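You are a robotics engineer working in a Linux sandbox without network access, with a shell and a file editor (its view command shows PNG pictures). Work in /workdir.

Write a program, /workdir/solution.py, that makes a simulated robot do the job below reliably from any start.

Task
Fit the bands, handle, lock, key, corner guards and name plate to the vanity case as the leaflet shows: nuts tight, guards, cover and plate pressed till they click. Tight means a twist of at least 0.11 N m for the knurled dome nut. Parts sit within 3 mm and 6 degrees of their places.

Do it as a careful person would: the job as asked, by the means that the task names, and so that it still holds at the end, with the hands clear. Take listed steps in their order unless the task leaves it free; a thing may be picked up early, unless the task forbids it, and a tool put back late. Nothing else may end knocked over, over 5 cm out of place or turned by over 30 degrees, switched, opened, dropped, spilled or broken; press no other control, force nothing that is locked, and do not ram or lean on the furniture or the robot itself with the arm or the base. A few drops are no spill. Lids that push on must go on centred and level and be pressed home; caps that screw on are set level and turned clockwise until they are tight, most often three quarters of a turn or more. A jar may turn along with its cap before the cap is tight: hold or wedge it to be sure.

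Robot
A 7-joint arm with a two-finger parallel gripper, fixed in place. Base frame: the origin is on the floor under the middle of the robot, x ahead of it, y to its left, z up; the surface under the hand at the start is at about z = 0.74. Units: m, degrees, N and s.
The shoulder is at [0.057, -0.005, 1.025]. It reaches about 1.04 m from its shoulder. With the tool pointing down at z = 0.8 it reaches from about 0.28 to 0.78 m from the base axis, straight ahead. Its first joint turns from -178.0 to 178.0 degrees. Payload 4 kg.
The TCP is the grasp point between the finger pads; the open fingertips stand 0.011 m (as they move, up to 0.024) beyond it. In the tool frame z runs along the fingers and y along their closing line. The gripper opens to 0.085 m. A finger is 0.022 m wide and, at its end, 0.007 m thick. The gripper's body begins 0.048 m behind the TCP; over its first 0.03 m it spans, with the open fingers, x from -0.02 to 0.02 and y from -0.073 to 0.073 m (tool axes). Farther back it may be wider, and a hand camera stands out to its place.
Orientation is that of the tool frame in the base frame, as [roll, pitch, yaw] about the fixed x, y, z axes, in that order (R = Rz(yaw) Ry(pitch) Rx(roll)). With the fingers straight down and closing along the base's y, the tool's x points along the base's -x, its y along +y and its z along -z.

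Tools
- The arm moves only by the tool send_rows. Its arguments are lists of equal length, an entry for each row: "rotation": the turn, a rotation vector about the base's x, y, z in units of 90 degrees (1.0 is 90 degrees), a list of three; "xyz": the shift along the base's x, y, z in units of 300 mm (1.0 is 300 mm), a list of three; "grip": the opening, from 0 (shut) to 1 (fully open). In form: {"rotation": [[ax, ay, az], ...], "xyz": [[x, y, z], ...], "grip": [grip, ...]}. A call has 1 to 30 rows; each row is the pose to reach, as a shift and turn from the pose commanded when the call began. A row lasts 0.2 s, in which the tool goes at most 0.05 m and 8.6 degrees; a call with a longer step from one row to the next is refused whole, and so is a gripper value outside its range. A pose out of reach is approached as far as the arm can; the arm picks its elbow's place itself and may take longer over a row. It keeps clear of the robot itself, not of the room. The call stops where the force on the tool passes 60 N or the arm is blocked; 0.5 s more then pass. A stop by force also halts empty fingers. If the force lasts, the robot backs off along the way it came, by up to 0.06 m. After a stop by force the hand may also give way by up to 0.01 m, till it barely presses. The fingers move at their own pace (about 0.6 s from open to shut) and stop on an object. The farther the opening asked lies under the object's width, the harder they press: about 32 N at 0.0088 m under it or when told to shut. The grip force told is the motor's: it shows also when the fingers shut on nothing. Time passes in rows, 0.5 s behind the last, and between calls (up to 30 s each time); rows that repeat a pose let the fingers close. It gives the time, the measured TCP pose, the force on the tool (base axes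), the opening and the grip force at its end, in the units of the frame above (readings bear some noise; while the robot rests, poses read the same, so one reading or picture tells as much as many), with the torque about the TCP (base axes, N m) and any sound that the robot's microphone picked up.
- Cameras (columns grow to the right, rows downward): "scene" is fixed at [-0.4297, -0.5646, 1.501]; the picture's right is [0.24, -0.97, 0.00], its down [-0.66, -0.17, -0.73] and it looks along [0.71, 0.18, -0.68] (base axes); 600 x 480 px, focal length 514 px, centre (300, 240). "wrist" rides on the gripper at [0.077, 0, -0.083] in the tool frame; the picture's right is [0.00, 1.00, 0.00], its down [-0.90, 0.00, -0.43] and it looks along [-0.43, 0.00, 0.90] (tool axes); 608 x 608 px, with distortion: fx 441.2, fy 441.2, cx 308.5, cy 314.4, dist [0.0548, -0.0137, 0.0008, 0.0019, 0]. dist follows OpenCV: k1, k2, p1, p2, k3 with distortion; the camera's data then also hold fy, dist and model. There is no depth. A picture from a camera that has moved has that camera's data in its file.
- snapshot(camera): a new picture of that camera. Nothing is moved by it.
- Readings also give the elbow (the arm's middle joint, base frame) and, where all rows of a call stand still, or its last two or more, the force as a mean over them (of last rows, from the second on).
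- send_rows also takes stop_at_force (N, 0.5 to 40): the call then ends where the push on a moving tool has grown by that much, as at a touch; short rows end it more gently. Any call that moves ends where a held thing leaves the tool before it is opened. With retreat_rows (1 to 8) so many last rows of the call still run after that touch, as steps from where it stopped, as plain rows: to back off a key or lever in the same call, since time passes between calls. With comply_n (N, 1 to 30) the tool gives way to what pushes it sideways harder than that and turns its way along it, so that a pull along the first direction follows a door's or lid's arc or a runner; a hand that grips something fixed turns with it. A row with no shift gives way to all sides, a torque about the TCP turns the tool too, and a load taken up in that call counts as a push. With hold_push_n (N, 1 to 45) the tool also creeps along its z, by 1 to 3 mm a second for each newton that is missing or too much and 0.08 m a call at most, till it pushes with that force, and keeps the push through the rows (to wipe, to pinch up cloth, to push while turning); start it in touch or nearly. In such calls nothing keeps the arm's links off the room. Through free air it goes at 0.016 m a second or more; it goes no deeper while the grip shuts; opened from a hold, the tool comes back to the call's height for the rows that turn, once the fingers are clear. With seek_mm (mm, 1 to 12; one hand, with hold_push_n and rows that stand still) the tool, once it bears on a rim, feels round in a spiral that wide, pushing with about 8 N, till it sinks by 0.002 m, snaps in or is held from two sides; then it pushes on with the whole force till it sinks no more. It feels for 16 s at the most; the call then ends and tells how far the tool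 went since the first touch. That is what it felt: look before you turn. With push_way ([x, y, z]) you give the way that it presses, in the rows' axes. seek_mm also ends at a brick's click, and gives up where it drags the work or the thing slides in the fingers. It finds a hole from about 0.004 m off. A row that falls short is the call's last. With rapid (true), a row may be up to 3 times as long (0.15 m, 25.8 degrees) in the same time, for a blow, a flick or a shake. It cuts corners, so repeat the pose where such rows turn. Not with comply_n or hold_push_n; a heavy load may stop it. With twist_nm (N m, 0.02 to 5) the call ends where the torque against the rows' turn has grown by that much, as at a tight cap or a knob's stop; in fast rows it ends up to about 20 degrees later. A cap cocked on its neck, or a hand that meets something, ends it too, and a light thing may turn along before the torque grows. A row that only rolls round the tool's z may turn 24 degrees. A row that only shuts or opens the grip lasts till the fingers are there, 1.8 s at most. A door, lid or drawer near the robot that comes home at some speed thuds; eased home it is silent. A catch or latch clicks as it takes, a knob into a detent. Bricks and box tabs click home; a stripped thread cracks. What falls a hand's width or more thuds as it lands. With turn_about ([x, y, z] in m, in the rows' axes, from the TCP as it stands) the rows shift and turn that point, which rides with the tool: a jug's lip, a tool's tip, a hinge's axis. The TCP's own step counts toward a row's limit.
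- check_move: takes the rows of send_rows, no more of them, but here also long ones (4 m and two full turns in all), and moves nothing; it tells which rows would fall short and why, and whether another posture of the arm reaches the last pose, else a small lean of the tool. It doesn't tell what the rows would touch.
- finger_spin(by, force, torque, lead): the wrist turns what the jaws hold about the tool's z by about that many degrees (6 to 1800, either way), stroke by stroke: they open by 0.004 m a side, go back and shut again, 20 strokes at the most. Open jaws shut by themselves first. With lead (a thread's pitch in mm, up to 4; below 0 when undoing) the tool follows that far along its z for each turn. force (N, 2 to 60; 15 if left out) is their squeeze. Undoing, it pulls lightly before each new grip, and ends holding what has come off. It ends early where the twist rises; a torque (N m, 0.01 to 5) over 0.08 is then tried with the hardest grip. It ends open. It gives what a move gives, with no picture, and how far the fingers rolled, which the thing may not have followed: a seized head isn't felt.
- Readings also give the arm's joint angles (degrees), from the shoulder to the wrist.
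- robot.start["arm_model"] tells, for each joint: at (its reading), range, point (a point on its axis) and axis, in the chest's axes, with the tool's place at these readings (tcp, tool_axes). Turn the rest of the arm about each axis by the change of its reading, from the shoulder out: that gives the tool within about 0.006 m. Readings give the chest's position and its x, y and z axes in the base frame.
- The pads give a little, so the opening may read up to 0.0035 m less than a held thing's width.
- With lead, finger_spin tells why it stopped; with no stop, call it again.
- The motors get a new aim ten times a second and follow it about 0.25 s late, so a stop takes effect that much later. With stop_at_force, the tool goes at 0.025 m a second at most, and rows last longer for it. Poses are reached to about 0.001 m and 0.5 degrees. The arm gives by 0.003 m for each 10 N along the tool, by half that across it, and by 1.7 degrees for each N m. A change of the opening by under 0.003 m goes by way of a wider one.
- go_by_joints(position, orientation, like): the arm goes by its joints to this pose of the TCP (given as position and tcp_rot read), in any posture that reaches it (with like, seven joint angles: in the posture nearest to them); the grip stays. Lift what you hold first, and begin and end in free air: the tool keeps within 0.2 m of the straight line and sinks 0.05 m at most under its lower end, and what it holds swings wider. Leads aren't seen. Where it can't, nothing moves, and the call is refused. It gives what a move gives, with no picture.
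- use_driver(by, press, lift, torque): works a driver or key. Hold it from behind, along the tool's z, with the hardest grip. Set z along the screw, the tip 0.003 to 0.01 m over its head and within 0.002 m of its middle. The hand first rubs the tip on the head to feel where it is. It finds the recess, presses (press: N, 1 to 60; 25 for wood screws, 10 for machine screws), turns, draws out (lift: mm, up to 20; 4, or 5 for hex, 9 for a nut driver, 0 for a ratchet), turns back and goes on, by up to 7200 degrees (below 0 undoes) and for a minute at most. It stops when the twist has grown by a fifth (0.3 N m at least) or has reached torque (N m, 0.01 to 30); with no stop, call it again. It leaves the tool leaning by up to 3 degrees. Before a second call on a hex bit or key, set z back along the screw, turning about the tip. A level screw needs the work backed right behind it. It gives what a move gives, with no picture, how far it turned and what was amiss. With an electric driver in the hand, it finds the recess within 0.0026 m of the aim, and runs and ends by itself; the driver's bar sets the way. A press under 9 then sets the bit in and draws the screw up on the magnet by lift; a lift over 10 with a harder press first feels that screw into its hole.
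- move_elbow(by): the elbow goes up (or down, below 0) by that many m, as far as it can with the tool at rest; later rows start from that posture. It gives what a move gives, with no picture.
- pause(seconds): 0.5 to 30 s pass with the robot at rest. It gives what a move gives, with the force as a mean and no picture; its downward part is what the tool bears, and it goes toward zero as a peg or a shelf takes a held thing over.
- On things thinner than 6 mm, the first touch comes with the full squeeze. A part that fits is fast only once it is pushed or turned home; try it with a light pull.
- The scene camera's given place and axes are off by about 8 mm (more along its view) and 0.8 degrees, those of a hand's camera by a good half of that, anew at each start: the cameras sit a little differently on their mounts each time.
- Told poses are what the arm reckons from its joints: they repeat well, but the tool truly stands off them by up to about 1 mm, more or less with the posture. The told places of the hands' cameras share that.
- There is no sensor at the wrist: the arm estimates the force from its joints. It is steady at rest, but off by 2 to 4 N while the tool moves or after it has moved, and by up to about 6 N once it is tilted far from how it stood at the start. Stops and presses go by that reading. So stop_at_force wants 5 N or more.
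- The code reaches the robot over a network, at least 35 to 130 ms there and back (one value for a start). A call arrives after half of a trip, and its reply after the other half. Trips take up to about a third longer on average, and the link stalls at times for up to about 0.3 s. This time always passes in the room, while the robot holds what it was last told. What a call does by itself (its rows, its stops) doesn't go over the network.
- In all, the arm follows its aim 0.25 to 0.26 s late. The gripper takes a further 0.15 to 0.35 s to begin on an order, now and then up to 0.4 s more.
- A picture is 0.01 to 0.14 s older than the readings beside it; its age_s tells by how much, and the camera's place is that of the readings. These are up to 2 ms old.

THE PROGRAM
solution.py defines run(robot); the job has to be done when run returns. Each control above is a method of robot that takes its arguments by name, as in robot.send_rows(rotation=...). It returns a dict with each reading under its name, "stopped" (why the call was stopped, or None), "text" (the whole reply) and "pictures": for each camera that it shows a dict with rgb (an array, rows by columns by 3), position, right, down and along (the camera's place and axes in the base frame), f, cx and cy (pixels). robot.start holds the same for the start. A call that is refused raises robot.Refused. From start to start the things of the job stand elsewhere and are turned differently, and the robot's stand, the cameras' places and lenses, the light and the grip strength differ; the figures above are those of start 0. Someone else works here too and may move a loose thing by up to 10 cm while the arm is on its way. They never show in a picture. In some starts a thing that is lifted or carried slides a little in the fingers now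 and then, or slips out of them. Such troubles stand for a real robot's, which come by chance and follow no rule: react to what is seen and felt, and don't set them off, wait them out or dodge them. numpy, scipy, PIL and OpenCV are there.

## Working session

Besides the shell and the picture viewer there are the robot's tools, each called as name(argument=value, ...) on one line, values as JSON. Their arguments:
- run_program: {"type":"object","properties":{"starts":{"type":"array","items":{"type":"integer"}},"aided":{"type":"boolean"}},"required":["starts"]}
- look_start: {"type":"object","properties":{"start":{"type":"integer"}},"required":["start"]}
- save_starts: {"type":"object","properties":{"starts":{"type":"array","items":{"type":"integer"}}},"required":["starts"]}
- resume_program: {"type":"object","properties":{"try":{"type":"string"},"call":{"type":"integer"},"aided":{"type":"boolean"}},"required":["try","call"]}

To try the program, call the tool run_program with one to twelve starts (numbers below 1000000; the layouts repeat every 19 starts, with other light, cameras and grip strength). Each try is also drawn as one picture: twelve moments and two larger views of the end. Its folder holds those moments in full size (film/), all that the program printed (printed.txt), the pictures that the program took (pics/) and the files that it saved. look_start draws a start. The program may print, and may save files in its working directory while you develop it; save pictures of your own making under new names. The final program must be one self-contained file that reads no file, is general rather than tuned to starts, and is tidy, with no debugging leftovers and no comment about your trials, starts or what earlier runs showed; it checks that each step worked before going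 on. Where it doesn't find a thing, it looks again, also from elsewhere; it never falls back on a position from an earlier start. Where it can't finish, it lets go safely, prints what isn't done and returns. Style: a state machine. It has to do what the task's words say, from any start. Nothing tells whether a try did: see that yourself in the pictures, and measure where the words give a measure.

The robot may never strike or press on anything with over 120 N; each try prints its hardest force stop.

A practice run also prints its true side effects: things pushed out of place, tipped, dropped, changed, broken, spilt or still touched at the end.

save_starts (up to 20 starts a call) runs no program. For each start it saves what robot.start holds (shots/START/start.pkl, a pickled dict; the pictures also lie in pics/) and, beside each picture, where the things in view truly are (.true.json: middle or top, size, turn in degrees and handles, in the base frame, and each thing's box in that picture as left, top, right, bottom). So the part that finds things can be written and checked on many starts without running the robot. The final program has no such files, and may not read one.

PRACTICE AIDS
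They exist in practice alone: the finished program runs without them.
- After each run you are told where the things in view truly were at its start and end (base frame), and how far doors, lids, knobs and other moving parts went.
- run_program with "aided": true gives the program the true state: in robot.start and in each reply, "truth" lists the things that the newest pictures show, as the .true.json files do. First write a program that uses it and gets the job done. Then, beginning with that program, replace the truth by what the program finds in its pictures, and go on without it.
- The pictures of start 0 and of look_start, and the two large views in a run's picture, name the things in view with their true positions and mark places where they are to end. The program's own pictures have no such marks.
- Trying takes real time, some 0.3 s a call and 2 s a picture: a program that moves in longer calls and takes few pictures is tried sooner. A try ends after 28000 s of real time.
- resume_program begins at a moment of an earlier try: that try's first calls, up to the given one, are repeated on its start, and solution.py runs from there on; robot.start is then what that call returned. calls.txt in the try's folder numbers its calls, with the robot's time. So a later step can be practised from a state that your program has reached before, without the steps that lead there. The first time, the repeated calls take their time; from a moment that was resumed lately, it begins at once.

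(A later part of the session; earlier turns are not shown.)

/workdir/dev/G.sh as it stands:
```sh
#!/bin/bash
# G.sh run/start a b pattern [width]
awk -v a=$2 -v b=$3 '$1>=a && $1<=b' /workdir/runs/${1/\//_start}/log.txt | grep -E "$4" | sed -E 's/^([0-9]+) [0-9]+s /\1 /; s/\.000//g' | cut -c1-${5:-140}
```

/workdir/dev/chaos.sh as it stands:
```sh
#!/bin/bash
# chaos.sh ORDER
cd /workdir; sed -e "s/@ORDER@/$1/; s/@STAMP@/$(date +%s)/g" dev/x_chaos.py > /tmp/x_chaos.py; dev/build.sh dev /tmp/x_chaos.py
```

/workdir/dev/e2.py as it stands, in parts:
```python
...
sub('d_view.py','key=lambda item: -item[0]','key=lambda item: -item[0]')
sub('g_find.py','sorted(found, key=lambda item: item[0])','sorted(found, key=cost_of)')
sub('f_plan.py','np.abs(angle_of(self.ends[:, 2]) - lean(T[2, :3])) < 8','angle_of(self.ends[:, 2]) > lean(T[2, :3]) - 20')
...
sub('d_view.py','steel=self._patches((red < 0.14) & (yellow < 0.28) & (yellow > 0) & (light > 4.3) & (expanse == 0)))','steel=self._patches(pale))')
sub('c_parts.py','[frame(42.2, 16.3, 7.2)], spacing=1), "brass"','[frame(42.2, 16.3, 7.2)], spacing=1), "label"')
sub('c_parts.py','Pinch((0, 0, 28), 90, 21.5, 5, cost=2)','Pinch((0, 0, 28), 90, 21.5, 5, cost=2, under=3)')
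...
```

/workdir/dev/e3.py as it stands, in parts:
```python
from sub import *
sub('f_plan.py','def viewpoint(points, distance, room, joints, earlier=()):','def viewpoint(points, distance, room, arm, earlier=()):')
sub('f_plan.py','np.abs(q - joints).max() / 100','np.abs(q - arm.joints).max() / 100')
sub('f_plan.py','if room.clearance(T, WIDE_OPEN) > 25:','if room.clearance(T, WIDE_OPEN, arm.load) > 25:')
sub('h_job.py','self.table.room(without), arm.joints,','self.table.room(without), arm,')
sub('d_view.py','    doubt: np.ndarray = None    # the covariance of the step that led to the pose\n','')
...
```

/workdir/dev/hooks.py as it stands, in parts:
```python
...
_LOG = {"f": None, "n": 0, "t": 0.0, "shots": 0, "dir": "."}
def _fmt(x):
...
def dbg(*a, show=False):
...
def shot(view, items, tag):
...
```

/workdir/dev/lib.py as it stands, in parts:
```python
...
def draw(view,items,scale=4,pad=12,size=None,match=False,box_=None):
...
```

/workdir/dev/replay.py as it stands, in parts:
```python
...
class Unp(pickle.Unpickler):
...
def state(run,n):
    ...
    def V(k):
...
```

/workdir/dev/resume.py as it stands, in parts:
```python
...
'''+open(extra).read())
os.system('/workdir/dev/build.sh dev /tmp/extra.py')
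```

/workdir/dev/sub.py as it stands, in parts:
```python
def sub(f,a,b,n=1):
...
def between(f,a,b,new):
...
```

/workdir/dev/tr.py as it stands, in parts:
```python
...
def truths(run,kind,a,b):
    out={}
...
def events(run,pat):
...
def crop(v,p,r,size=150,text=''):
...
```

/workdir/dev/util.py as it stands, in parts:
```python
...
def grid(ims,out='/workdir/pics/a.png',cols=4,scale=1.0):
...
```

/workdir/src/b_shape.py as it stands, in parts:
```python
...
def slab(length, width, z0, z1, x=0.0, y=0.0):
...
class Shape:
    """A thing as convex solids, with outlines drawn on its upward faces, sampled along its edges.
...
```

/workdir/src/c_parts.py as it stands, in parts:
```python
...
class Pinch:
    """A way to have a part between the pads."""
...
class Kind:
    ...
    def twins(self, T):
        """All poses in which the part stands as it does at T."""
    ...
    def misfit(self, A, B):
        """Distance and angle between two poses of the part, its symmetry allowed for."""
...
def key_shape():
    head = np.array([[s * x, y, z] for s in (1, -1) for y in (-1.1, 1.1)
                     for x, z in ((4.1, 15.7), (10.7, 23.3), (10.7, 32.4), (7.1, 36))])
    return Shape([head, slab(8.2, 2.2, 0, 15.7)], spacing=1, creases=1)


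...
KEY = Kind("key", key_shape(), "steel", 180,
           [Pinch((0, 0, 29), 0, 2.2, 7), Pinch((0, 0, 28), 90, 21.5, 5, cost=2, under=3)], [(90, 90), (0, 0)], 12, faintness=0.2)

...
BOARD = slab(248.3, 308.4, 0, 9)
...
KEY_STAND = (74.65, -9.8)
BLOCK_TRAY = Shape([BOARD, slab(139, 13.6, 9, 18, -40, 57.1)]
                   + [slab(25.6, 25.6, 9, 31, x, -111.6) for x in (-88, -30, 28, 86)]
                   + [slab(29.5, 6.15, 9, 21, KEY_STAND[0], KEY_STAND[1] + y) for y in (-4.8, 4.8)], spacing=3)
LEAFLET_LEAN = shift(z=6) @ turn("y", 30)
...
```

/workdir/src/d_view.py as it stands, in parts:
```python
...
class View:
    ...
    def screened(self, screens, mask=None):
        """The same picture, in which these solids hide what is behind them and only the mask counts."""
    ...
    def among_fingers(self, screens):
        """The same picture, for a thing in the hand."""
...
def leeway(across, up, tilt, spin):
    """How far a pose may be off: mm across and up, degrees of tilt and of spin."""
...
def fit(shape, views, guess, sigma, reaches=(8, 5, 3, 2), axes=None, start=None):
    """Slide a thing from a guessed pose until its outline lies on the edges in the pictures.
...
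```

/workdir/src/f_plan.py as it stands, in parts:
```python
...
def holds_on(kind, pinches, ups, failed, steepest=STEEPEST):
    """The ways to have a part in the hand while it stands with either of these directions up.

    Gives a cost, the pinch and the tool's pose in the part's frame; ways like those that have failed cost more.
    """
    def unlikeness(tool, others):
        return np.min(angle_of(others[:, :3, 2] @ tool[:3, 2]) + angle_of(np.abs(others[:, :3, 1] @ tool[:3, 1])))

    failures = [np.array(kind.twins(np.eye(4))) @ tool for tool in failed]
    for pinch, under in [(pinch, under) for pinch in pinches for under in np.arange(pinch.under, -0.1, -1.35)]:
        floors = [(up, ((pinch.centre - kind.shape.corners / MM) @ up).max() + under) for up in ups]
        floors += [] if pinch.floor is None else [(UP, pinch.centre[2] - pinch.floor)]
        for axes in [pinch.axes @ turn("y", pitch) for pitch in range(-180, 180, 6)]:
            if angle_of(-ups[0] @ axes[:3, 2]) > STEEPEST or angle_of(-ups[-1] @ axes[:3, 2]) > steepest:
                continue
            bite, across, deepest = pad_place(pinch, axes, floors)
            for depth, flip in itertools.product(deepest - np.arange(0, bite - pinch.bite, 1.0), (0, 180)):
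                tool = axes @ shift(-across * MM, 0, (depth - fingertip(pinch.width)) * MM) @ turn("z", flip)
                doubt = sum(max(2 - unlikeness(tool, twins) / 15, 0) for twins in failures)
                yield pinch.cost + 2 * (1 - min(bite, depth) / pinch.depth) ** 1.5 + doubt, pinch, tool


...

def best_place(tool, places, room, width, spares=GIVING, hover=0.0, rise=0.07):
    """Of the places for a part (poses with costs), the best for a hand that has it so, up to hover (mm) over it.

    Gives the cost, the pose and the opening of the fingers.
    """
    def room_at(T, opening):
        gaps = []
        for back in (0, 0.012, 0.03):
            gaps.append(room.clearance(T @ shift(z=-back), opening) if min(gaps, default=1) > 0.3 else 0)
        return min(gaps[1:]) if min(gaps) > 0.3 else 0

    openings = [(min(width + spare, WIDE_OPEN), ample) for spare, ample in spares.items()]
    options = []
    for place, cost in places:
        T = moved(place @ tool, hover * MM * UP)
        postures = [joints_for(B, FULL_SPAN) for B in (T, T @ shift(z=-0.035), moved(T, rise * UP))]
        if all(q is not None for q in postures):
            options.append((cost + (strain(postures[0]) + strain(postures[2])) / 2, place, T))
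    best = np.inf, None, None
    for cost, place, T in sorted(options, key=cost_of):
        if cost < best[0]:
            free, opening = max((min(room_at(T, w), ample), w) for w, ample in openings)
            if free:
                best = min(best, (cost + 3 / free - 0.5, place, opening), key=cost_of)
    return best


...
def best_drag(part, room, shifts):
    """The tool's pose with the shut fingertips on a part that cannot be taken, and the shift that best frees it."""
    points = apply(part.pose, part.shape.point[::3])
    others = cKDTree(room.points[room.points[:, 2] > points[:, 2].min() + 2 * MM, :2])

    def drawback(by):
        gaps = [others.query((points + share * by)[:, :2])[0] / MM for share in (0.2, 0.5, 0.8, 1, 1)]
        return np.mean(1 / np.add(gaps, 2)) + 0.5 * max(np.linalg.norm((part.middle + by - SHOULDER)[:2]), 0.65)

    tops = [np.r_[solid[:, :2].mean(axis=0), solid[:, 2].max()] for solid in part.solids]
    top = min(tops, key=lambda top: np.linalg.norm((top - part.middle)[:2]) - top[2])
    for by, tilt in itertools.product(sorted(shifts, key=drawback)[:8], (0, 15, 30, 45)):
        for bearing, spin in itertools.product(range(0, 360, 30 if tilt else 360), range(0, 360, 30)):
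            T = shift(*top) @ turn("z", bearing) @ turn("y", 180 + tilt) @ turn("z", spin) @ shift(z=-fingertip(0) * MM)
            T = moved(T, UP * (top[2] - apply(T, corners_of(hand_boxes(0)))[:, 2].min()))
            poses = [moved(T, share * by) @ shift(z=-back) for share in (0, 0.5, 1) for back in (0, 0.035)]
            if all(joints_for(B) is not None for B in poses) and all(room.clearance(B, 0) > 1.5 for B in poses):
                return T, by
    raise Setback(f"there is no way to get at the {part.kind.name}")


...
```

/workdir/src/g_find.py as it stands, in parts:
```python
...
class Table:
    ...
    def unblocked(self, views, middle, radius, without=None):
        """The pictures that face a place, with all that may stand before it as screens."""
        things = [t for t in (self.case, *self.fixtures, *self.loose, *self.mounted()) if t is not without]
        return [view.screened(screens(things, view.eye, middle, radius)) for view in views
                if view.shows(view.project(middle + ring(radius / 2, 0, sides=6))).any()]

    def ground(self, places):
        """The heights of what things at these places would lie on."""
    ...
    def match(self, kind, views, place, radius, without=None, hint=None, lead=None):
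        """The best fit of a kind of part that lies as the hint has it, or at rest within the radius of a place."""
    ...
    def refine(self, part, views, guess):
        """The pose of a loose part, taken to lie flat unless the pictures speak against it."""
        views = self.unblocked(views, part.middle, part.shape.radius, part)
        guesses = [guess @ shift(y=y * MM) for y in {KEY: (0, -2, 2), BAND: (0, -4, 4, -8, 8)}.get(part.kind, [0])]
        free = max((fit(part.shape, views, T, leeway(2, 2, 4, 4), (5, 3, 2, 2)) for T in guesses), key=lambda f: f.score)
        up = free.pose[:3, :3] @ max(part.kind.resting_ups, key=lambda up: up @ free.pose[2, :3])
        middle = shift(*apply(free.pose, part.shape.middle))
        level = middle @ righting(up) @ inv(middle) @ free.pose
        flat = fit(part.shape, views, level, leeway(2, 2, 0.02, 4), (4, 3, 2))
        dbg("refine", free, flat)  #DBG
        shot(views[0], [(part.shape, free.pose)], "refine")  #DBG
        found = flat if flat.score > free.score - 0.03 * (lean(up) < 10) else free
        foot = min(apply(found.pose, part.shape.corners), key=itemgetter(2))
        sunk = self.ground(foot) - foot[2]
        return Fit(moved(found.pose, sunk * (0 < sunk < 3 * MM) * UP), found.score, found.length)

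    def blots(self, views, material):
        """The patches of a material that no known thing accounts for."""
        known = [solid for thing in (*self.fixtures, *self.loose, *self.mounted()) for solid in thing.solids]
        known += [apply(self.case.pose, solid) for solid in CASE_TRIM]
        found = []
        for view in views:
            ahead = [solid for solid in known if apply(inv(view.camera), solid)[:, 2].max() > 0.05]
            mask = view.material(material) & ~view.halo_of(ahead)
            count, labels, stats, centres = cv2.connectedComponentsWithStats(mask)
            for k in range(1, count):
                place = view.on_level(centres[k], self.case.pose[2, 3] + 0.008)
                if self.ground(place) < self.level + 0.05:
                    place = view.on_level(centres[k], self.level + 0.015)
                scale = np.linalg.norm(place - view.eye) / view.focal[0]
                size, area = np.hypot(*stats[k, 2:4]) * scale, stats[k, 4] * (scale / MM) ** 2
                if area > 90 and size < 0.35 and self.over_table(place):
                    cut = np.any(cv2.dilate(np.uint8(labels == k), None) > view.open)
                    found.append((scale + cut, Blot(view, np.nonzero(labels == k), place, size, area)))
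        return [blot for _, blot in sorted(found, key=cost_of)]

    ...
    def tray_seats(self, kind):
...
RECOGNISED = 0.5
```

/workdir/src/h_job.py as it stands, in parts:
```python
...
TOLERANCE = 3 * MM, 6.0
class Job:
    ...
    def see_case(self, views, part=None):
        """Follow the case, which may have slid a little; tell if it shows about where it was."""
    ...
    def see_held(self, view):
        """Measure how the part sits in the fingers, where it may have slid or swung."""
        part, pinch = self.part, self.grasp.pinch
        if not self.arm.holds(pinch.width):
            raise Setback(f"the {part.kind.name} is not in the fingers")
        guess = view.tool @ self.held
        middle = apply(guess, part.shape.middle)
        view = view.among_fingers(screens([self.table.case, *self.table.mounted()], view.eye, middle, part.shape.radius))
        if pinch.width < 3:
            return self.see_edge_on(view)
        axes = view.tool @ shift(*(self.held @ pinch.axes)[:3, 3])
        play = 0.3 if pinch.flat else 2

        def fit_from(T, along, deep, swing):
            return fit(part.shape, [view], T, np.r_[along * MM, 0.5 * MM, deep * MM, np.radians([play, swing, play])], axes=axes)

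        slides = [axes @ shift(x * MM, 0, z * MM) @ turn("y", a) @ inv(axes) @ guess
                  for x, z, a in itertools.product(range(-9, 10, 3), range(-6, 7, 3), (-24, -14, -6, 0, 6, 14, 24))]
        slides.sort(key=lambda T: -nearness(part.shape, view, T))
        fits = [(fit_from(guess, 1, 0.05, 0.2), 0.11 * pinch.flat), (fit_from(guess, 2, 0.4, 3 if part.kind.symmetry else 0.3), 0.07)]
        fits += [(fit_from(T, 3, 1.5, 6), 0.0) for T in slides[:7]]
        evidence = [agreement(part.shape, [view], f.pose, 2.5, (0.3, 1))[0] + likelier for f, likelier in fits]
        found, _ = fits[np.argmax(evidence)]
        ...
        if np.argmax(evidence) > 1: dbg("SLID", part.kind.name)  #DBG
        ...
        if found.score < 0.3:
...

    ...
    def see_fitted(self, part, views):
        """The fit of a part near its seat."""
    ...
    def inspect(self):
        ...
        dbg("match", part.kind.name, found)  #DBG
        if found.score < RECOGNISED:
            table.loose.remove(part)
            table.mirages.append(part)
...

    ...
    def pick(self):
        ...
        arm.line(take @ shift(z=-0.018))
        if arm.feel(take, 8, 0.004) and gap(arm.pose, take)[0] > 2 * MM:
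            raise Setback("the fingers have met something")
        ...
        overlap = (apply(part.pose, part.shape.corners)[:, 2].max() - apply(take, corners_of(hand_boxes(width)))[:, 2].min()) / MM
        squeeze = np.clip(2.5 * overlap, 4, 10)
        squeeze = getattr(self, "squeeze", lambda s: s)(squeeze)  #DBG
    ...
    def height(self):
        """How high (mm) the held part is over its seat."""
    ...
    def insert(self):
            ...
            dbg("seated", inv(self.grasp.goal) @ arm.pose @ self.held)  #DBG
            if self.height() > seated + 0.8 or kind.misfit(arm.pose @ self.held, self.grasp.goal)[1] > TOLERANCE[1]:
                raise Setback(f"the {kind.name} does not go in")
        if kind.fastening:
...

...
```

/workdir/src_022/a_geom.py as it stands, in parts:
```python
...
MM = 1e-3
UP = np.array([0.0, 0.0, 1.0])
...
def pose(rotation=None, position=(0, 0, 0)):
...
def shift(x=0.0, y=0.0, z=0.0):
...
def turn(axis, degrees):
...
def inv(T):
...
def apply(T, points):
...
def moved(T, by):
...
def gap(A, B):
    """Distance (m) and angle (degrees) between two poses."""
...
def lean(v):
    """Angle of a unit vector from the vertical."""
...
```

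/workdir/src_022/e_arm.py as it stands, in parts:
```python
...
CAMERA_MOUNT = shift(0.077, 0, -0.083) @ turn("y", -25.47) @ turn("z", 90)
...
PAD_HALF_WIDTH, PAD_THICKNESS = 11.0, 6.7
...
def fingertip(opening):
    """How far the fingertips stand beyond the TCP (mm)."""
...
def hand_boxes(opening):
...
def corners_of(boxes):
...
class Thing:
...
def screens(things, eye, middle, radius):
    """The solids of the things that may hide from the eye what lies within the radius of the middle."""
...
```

View /workdir/pics/a.png

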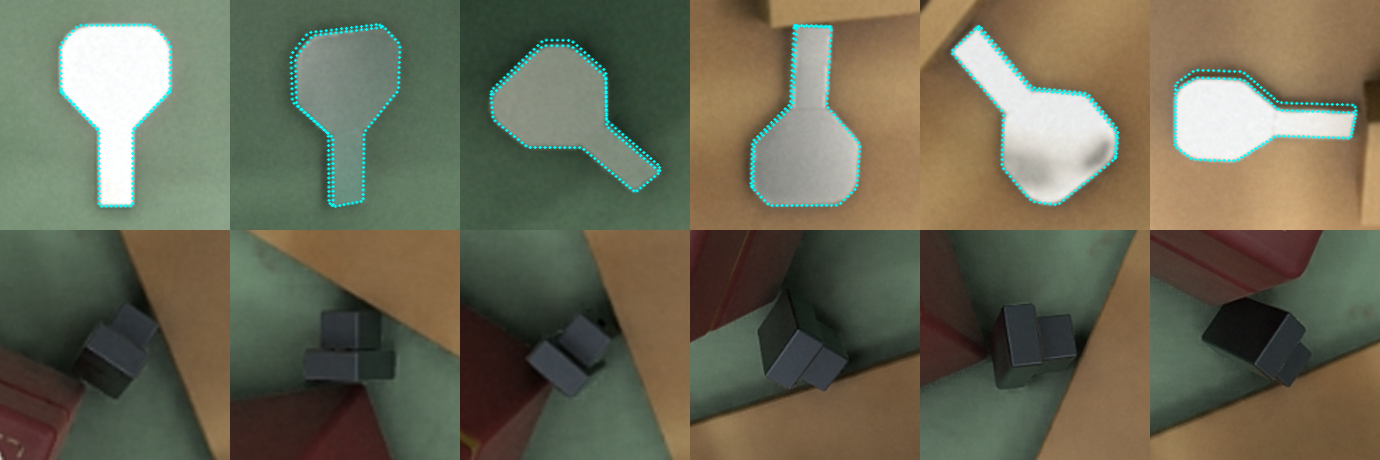

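```bash
cd /workdir && cat > /tmp/e1.py <<'E'
import sys; sys.path.insert(0,'/workdir/dev')
from sub import *
sub('c_parts.py','((4.1, 15.7), (10.7, 23.3), (10.7, 32.4), (7.1, 36))','((3.4, 15.7), (10.7, 23.3), (10.7, 32.3), (7.2, 35.9))')
sub('c_parts.py','slab(8.2, 2.2, 0, 15.7)','slab(6.8, 2.2, 0.8, 15.7)')
sub('c_parts.py','Pinch((0, 0, 28), 90, 21.5, 5','Pinch((0, 0, 28), 90, 22, 5')
sub('c_parts.py','faintness=0.2','faintness=0.12')
between('f_plan.py','''            T = shift(*top) @ turn("z", bearing)''','''            poses = [moved(T, share''','''            T = turn("z", bearing) @ turn("y", 180 + tilt) @ turn("z", spin)
            corners = apply(T, corners_of(hand_boxes(0)))
            T = moved(T, top - corners[corners[:, 2] < corners[:, 2].min() + 0.5 * MM].mean(axis=0))
''')
sub('f_plan.py','range(0, 360, 30 if tilt else 360), range(0, 360, 30))','range(0, 360, 15), range(0, 360, 90 if tilt else 360))')
sub('h_job.py','''        if found.score < RECOGNISED:
            table.loose.remove(part)''','''        if found.score < RECOGNISED - np.clip(part.score - RECOGNISED, 0, 0.1):
            table.loose.remove(part)''')
sub('h_job.py','''            if self.height() > seated + 0.8 or kind.misfit(arm.pose @ self.held, self.grasp.goal)[1] > TOLERANCE[1]:
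''','''            askew = kind.misfit(arm.pose @ self.held, self.grasp.goal)[1] > TOLERANCE[1]
            if askew or not -2.6 < self.height() < seated + 0.8:
''')
sub('h_job.py','gap(arm.pose, take)[0] > 2 * MM:','gap(arm.pose, take)[0] > (2 + grasp.pinch.under) * MM:')
sub('h_job.py','np.clip(2.5 * overlap, 4, 10)','np.clip(4 * overlap - 6, 4, 10)')
between('g_find.py','''        dbg("refine", free, flat)''','''    def blots''','''        foot = min(apply(flat.pose, part.shape.corners), key=itemgetter(2))
        rise = foot[2] - self.ground(foot)
        options = [(free.score, free), (flat.score + 0.03 * (lean(up) < 10), flat)]
        if rise < 0 or rise < 4 * MM and np.ptp(apply(flat.pose, part.shape.corners)[:, 2]) < 5 * MM:
            grounded = fit(part.shape, views, moved(flat.pose, -rise * UP), leeway(2, 0.01, 0.02, 4), (4, 3, 2))
            options.append((grounded.score + 0.06, grounded))
        dbg("refine", *[option[1] for option in options])  #DBG
        shot(views[0], [(part.shape, free.pose)], "refine")  #DBG
        return max(options, key=itemgetter(0))[1]

''')
E
python3 /tmp/e1.py; cat > /tmp/t.py <<'E'
from tr import *
for run,n,k in (('023_start0',384,386),):
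    job=state(run,n); job.arm.reading=job.C[k-1][2]; job.see_held(job.V(k))
for d in sorted(glob.glob('/workdir/runs/02[13]_start*')):
    run=os.path.basename(d); s=run[:3]+'/'+run[9:]
    for n,m in events(run,'match key')[:1]+events(run,'fitted key')[:1]:
        job=state(run,n-1); lib._LOG['print']=False; vs=[job.V(k) for k in job.shots if k<=n][-2:] if 0 else [job.V(k) for k in [k for k in job.shots if k<=n][-2:]]
        part=job.part
        if 'match' in m[0]:
            f=job.table.match(KEY,vs,part.middle,.01,part,part.pose); g=job.table.refine(part,vs,f.pose); S=job.table.tray_seats(KEY)[0][1]; S=min(KEY.twins(S),key=lambda S:gap(S,g.pose)[1]); s+=' stand %.2f %.2f '%(f.score,g.score)+lib._fmt(inv(S)@g.pose)
        else:
            job.see_case(vs,part); job.table.loose=[p for p in job.table.loose if p is not part]; g=job.see_fitted(part,vs); s+=' fitted %.2f '%g.score+lib._fmt(inv(job.table.case.pose@part.place)@g.pose)
    print(s)
E
./py /tmp/t.py
```

```text
0 0s held Fit(0.85 241 [395.8 -450.3 887.5 y-46.8 t12.5]) [0.15 0.17 5.92 | 0.1 12.4 -0.1] alt 0.772 0.753 0.937
0 0s SLID key
021/10
021/11 stand 0.60 0.65 [-0.27 -1.77 -0.43 | 0.0 0.1 0.4] fitted 0.78 [-0.01 -0.72 0.02 | 0.0 -0.0 -0.0]
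021/12
021/13 stand 0.60 0.68 [0.62 -0.63 -0.10 | 1.6 -0.6 -0.2] fitted 0.80 [-0.56 0.57 -0.14 | 3.4 -0.0 -0.0]
021/14 stand 0.62 0.69 [-0.14 0.52 0.06 | 0.2 0.1 -0.1] fitted 0.73 [0.60 0.18 -0.10 | -3.6 0.0 0.0]
021/15 stand 0.57 0.63 [-0.31 -0.66 0.10 | 0.1 0.2 0.1] fitted 0.83 [-0.04 0.87 -0.00 | 3.6 -0.0 0.0]
021/16 stand 0.55 0.63 [2.00 0.46 -0.91 | 1.2 -2.0 -0.8] fitted 0.77 [0.17 1.17 -0.00 | -0.0 0.0 0.0]
021/18
021/5 stand 0.67 0.74 [0.33 -0.91 -0.32 | 1.7 -1.1 -0.2]
021/6 stand 0.68 0.77 [1.26 -0.70 -0.44 | 1.8 -0.3 0.3] fitted 0.84 [-0.38 -0.26 -0.04 | 3.5 -0.0 0.0]
021/7 stand 0.57 0.63 [-0.33 0.39 0.00 | -0.0 0.1 0.8] fitted 0.81 [-0.13 1.96 0.02 | -0.0 -0.0 -0.1]
021/8 stand 0.55 0.62 [0.41 -2.02 -0.34 | 0.1 0.1 -0.9] fitted 0.79 [0.18 -0.32 0.02 | -3.5 0.0 -0.0]
023/0 stand 0.56 0.65 [0.09 -0.42 -0.17 | -1.6 -0.8 1.0] fitted 0.77 [0.71 -0.92 0.75 | -3.5 0.0 0.0]
023/14 stand 0.62 0.69 [-0.07 -1.12 0.30 | 0.2 0.1 0.1] fitted 0.84 [-0.45 0.68 0.45 | 0.0 0.0 -0.1]
023/6
```

```bash
cd /workdir && cat > /tmp/e1.py <<'E'
import sys; sys.path.insert(0,'/workdir/dev')
from sub import *
sub('c_parts.py','''BLOCK_TRAY = Shape([BOARD, slab(139, 13.6, 9, 18, -40, 57.1)]
                   + [slab(25.6, 25.6, 9, 31, x, -111.6) for x in (-88, -30, 28, 86)]
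                   + [slab(29.5, 6.15, 9, 21, KEY_STAND[0], KEY_STAND[1] + y) for y in (-4.8, 4.8)], spacing=3)''',
'''KEY_RACK = Shape([slab(29.5, 6.15, 9, 21, KEY_STAND[0], KEY_STAND[1] + y) for y in (-4.8, 4.8)], spacing=3)
BLOCK_TRAY = Shape([BOARD, slab(139, 13.6, 9, 18, -40, 57.1), *(solid / MM for solid in KEY_RACK.solids)]
                   + [slab(25.6, 25.6, 9, 31, x, -111.6) for x in (-88, -30, 28, 86)], spacing=3)''')
sub('g_find.py','''        return [view.screened(screens(things, view.eye, middle, radius)) for view in views
''','''        things += [Thing(KEY_RACK, tray.pose) for tray in self.trays if tray.shape is BLOCK_TRAY]
        return [view.screened(screens(things, view.eye, middle, radius)) for view in views
''')
E
python3 /tmp/e1.py; cat > /tmp/t2.py <<'E'
from tr import *
run='023_start0'; job=state(run,384); v=job.V(386); g=v.tool@job.held; job.arm.reading=job.C[385][2]; job.see_held(v); h=v.tool@job.held
print(truths(run,KEY,386,386), apply(g,KEY.shape.middle), apply(h,KEY.shape.middle), truths(run,KEY,365,378))
w=v.among_fingers([])
grid([draw(w,[(KEY.shape,T)],size=350) for T in (g,h)]+[crop(job.V(k),job.grasp.start[:3,3],.04,350) for k in job.shots if 370<k<380][-2:])
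E
./py /tmp/t2.py | cut -c1-700; dev/G.sh 023/0 365 380 'grasp|match|refine' 150
```

```text
0 0s held Fit(0.85 241 [395.8 -450.3 887.5 y-46.8 t12.5]) [0.15 0.17 5.92 | 0.1 12.4 -0.1] alt 0.772 0.753 0.937
0 0s SLID key
[{'name': 'small case key', 'centre': [0.402, -0.443, 0.91], 'size': [0.022, 0.002, 0.036], 'yaw': -47.0, 'tilt': 2, 'foot_top_z': [0.892, 0.929]}] [ 0.403 -0.443  0.91 ] [ 0.399 -0.448  0.905] [{'name': 'small case key', 'centre': [0.076, -0.605, 0.75], 'size': [0.022, 0.002, 0.036], 'yaw': 129.0, 'tilt': 90, 'foot_top_z': [0.749, 0.751]}]
373 match key Fit(0.79 1111 [60.9 -616.3 748.5 y126.6 t87.5])
373 refine Fit(0.73 1110 [60.9 -616.3 747.9 y126.6 t86.4]) Fit(0.69 1099 [61.0 -616.4 749.8 y126.8 t90.0])
373 grasp key 21.500 [0.0 22.0 38.2 y-90.0 t138.0] 33.500 7.671 7.671 [0.00 -56.00 9.00 | 0.0 0.0 0.0] [403.8 -443.3 834.3 y-46.9 t0.0]
376 refine Fit(0.70 1357 [61.0 -616.4 749.9 y126.7 t90.1]) Fit(0.70 1356 [61.0 -616.4 749.9 y126.7 t90.0])
376 before grasp Fit(0.70 1356 [61.0 -616.4 750.1 y126.7 t90.0]) (0.765 255.884)
380 at grasp [-0.21 0.59 -1.45 | -0.0 -0.1 -0.0]
```

View /workdir/pics/a.png

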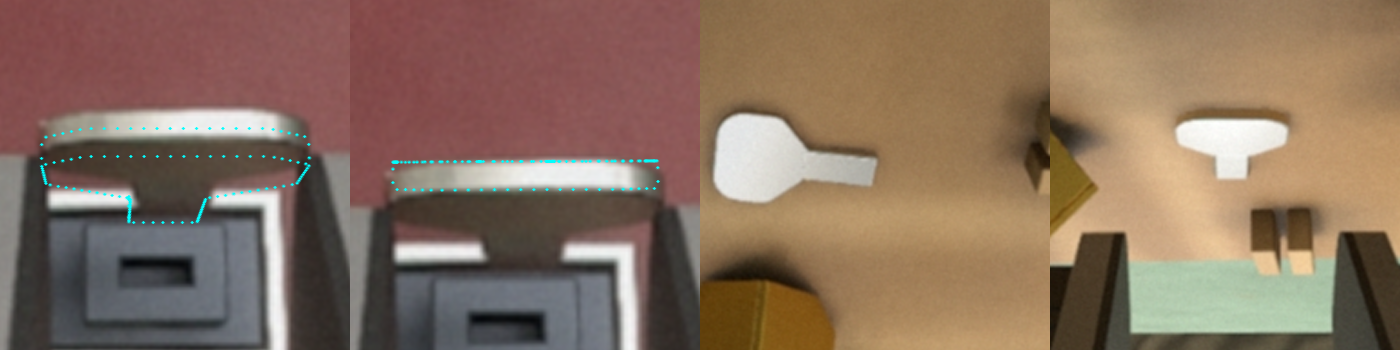

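```bash
cd /workdir && cat > /tmp/e1.py <<'E'
import sys; sys.path.insert(0,'/workdir/dev')
from sub import *
sub('f_plan.py','''                yield pinch.cost + 2 * (1 - min(bite, depth) / pinch.depth) ** 1.5 + doubt, pinch, tool
''','''                edge_on = kind is KEY and pinch.under > 0 and abs(apply(tool, CAMERA_MOUNT[:3, 3])[1]) < 0.05
                yield pinch.cost + 2 * (1 - min(bite, depth) / pinch.depth) ** 1.5 + doubt + 4 * edge_on, pinch, tool
''')
sub('f_plan.py','''def best_place(''','''def between_pads(shape, held, width):
    """Whether a part at this pose in the tool's frame would be in touch with the pads."""
    x, y, z = apply(held, shape.point).T / MM
    return np.any((np.abs(x) < PAD_HALF_WIDTH + 0.5) & (np.abs(y) > width / 2 - 2) & (z < fingertip(width) + 0.5))


def best_place(''')
sub('h_job.py','''        fits += [(fit_from(T, 3, 1.5, 6), 0.0) for T in slides[:7]]
''','''        slid = [fit_from(T, 3, 1.5, 6) for T in slides[:7]]
        fits += [(f, 0.0 if between_pads(part.shape, inv(view.tool) @ f.pose, pinch.width) else -0.3) for f in slid]
''')
E
python3 /tmp/e1.py; ./py /tmp/t.py | head -8 | cut -c1-120; dev/chaos.sh BLBLH
```

```text
0 0s held Fit(0.85 241 [395.8 -450.3 887.5 y-46.8 t12.5]) [0.15 0.17 5.92 | 0.1 12.4 -0.1] alt 0.772 0.753 0.937
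0 0s SLID key
021/10
021/11 stand 0.70 0.76 [-0.31 -1.77 -0.44 | 0.0 0.1 0.4] fitted 0.78 [-0.01 -0.72 0.02 | 0.0 -0.0 -0.0]
021/12
021/13 stand 0.70 0.78 [0.22 -0.34 -0.09 | 2.1 0.2 -0.1] fitted 0.80 [-0.56 0.57 -0.14 | 3.4 -0.0 -0.0]
021/14 stand 0.76 0.83 [-0.15 0.53 0.06 | 0.2 0.1 -0.1] fitted 0.73 [0.60 0.18 -0.10 | -3.6 0.0 0.0]
021/15 stand 0.67 0.75 [-0.32 -0.65 0.11 | 0.1 0.2 0.1] fitted 0.83 [-0.04 0.87 -0.00 | 3.6 -0.0 0.0]
2631 solution.py
```

```bash
cd /workdir && ls && wc -l src/*.py && cat dev/build.sh dev/chaos.sh
```

```text
__pycache__
dev
pics
py
runs
shots
solution.py
src
src_020
src_021
src_022
start0
    98 src/a_geom.py
   117 src/b_shape.py
   189 src/c_parts.py
   364 src/d_view.py
   356 src/e_arm.py
   295 src/f_plan.py
   434 src/g_find.py
   645 src/h_job.py
  2498 total
#!/bin/bash
# build.sh dev|final
cd /workdir
if [ "$1" = final ]; then cat src/*.py | grep -v '#DBG' > solution.py; else cat src/*.py dev/hooks.py $2 > solution.py; fi
python3 -m py_compile solution.py && wc -l solution.py
#!/bin/bash
# chaos.sh ORDER
cd /workdir; sed -e "s/@ORDER@/$1/; s/@STAMP@/$(date +%s)/g" dev/x_chaos.py > /tmp/x_chaos.py; dev/build.sh dev /tmp/x_chaos.py
```

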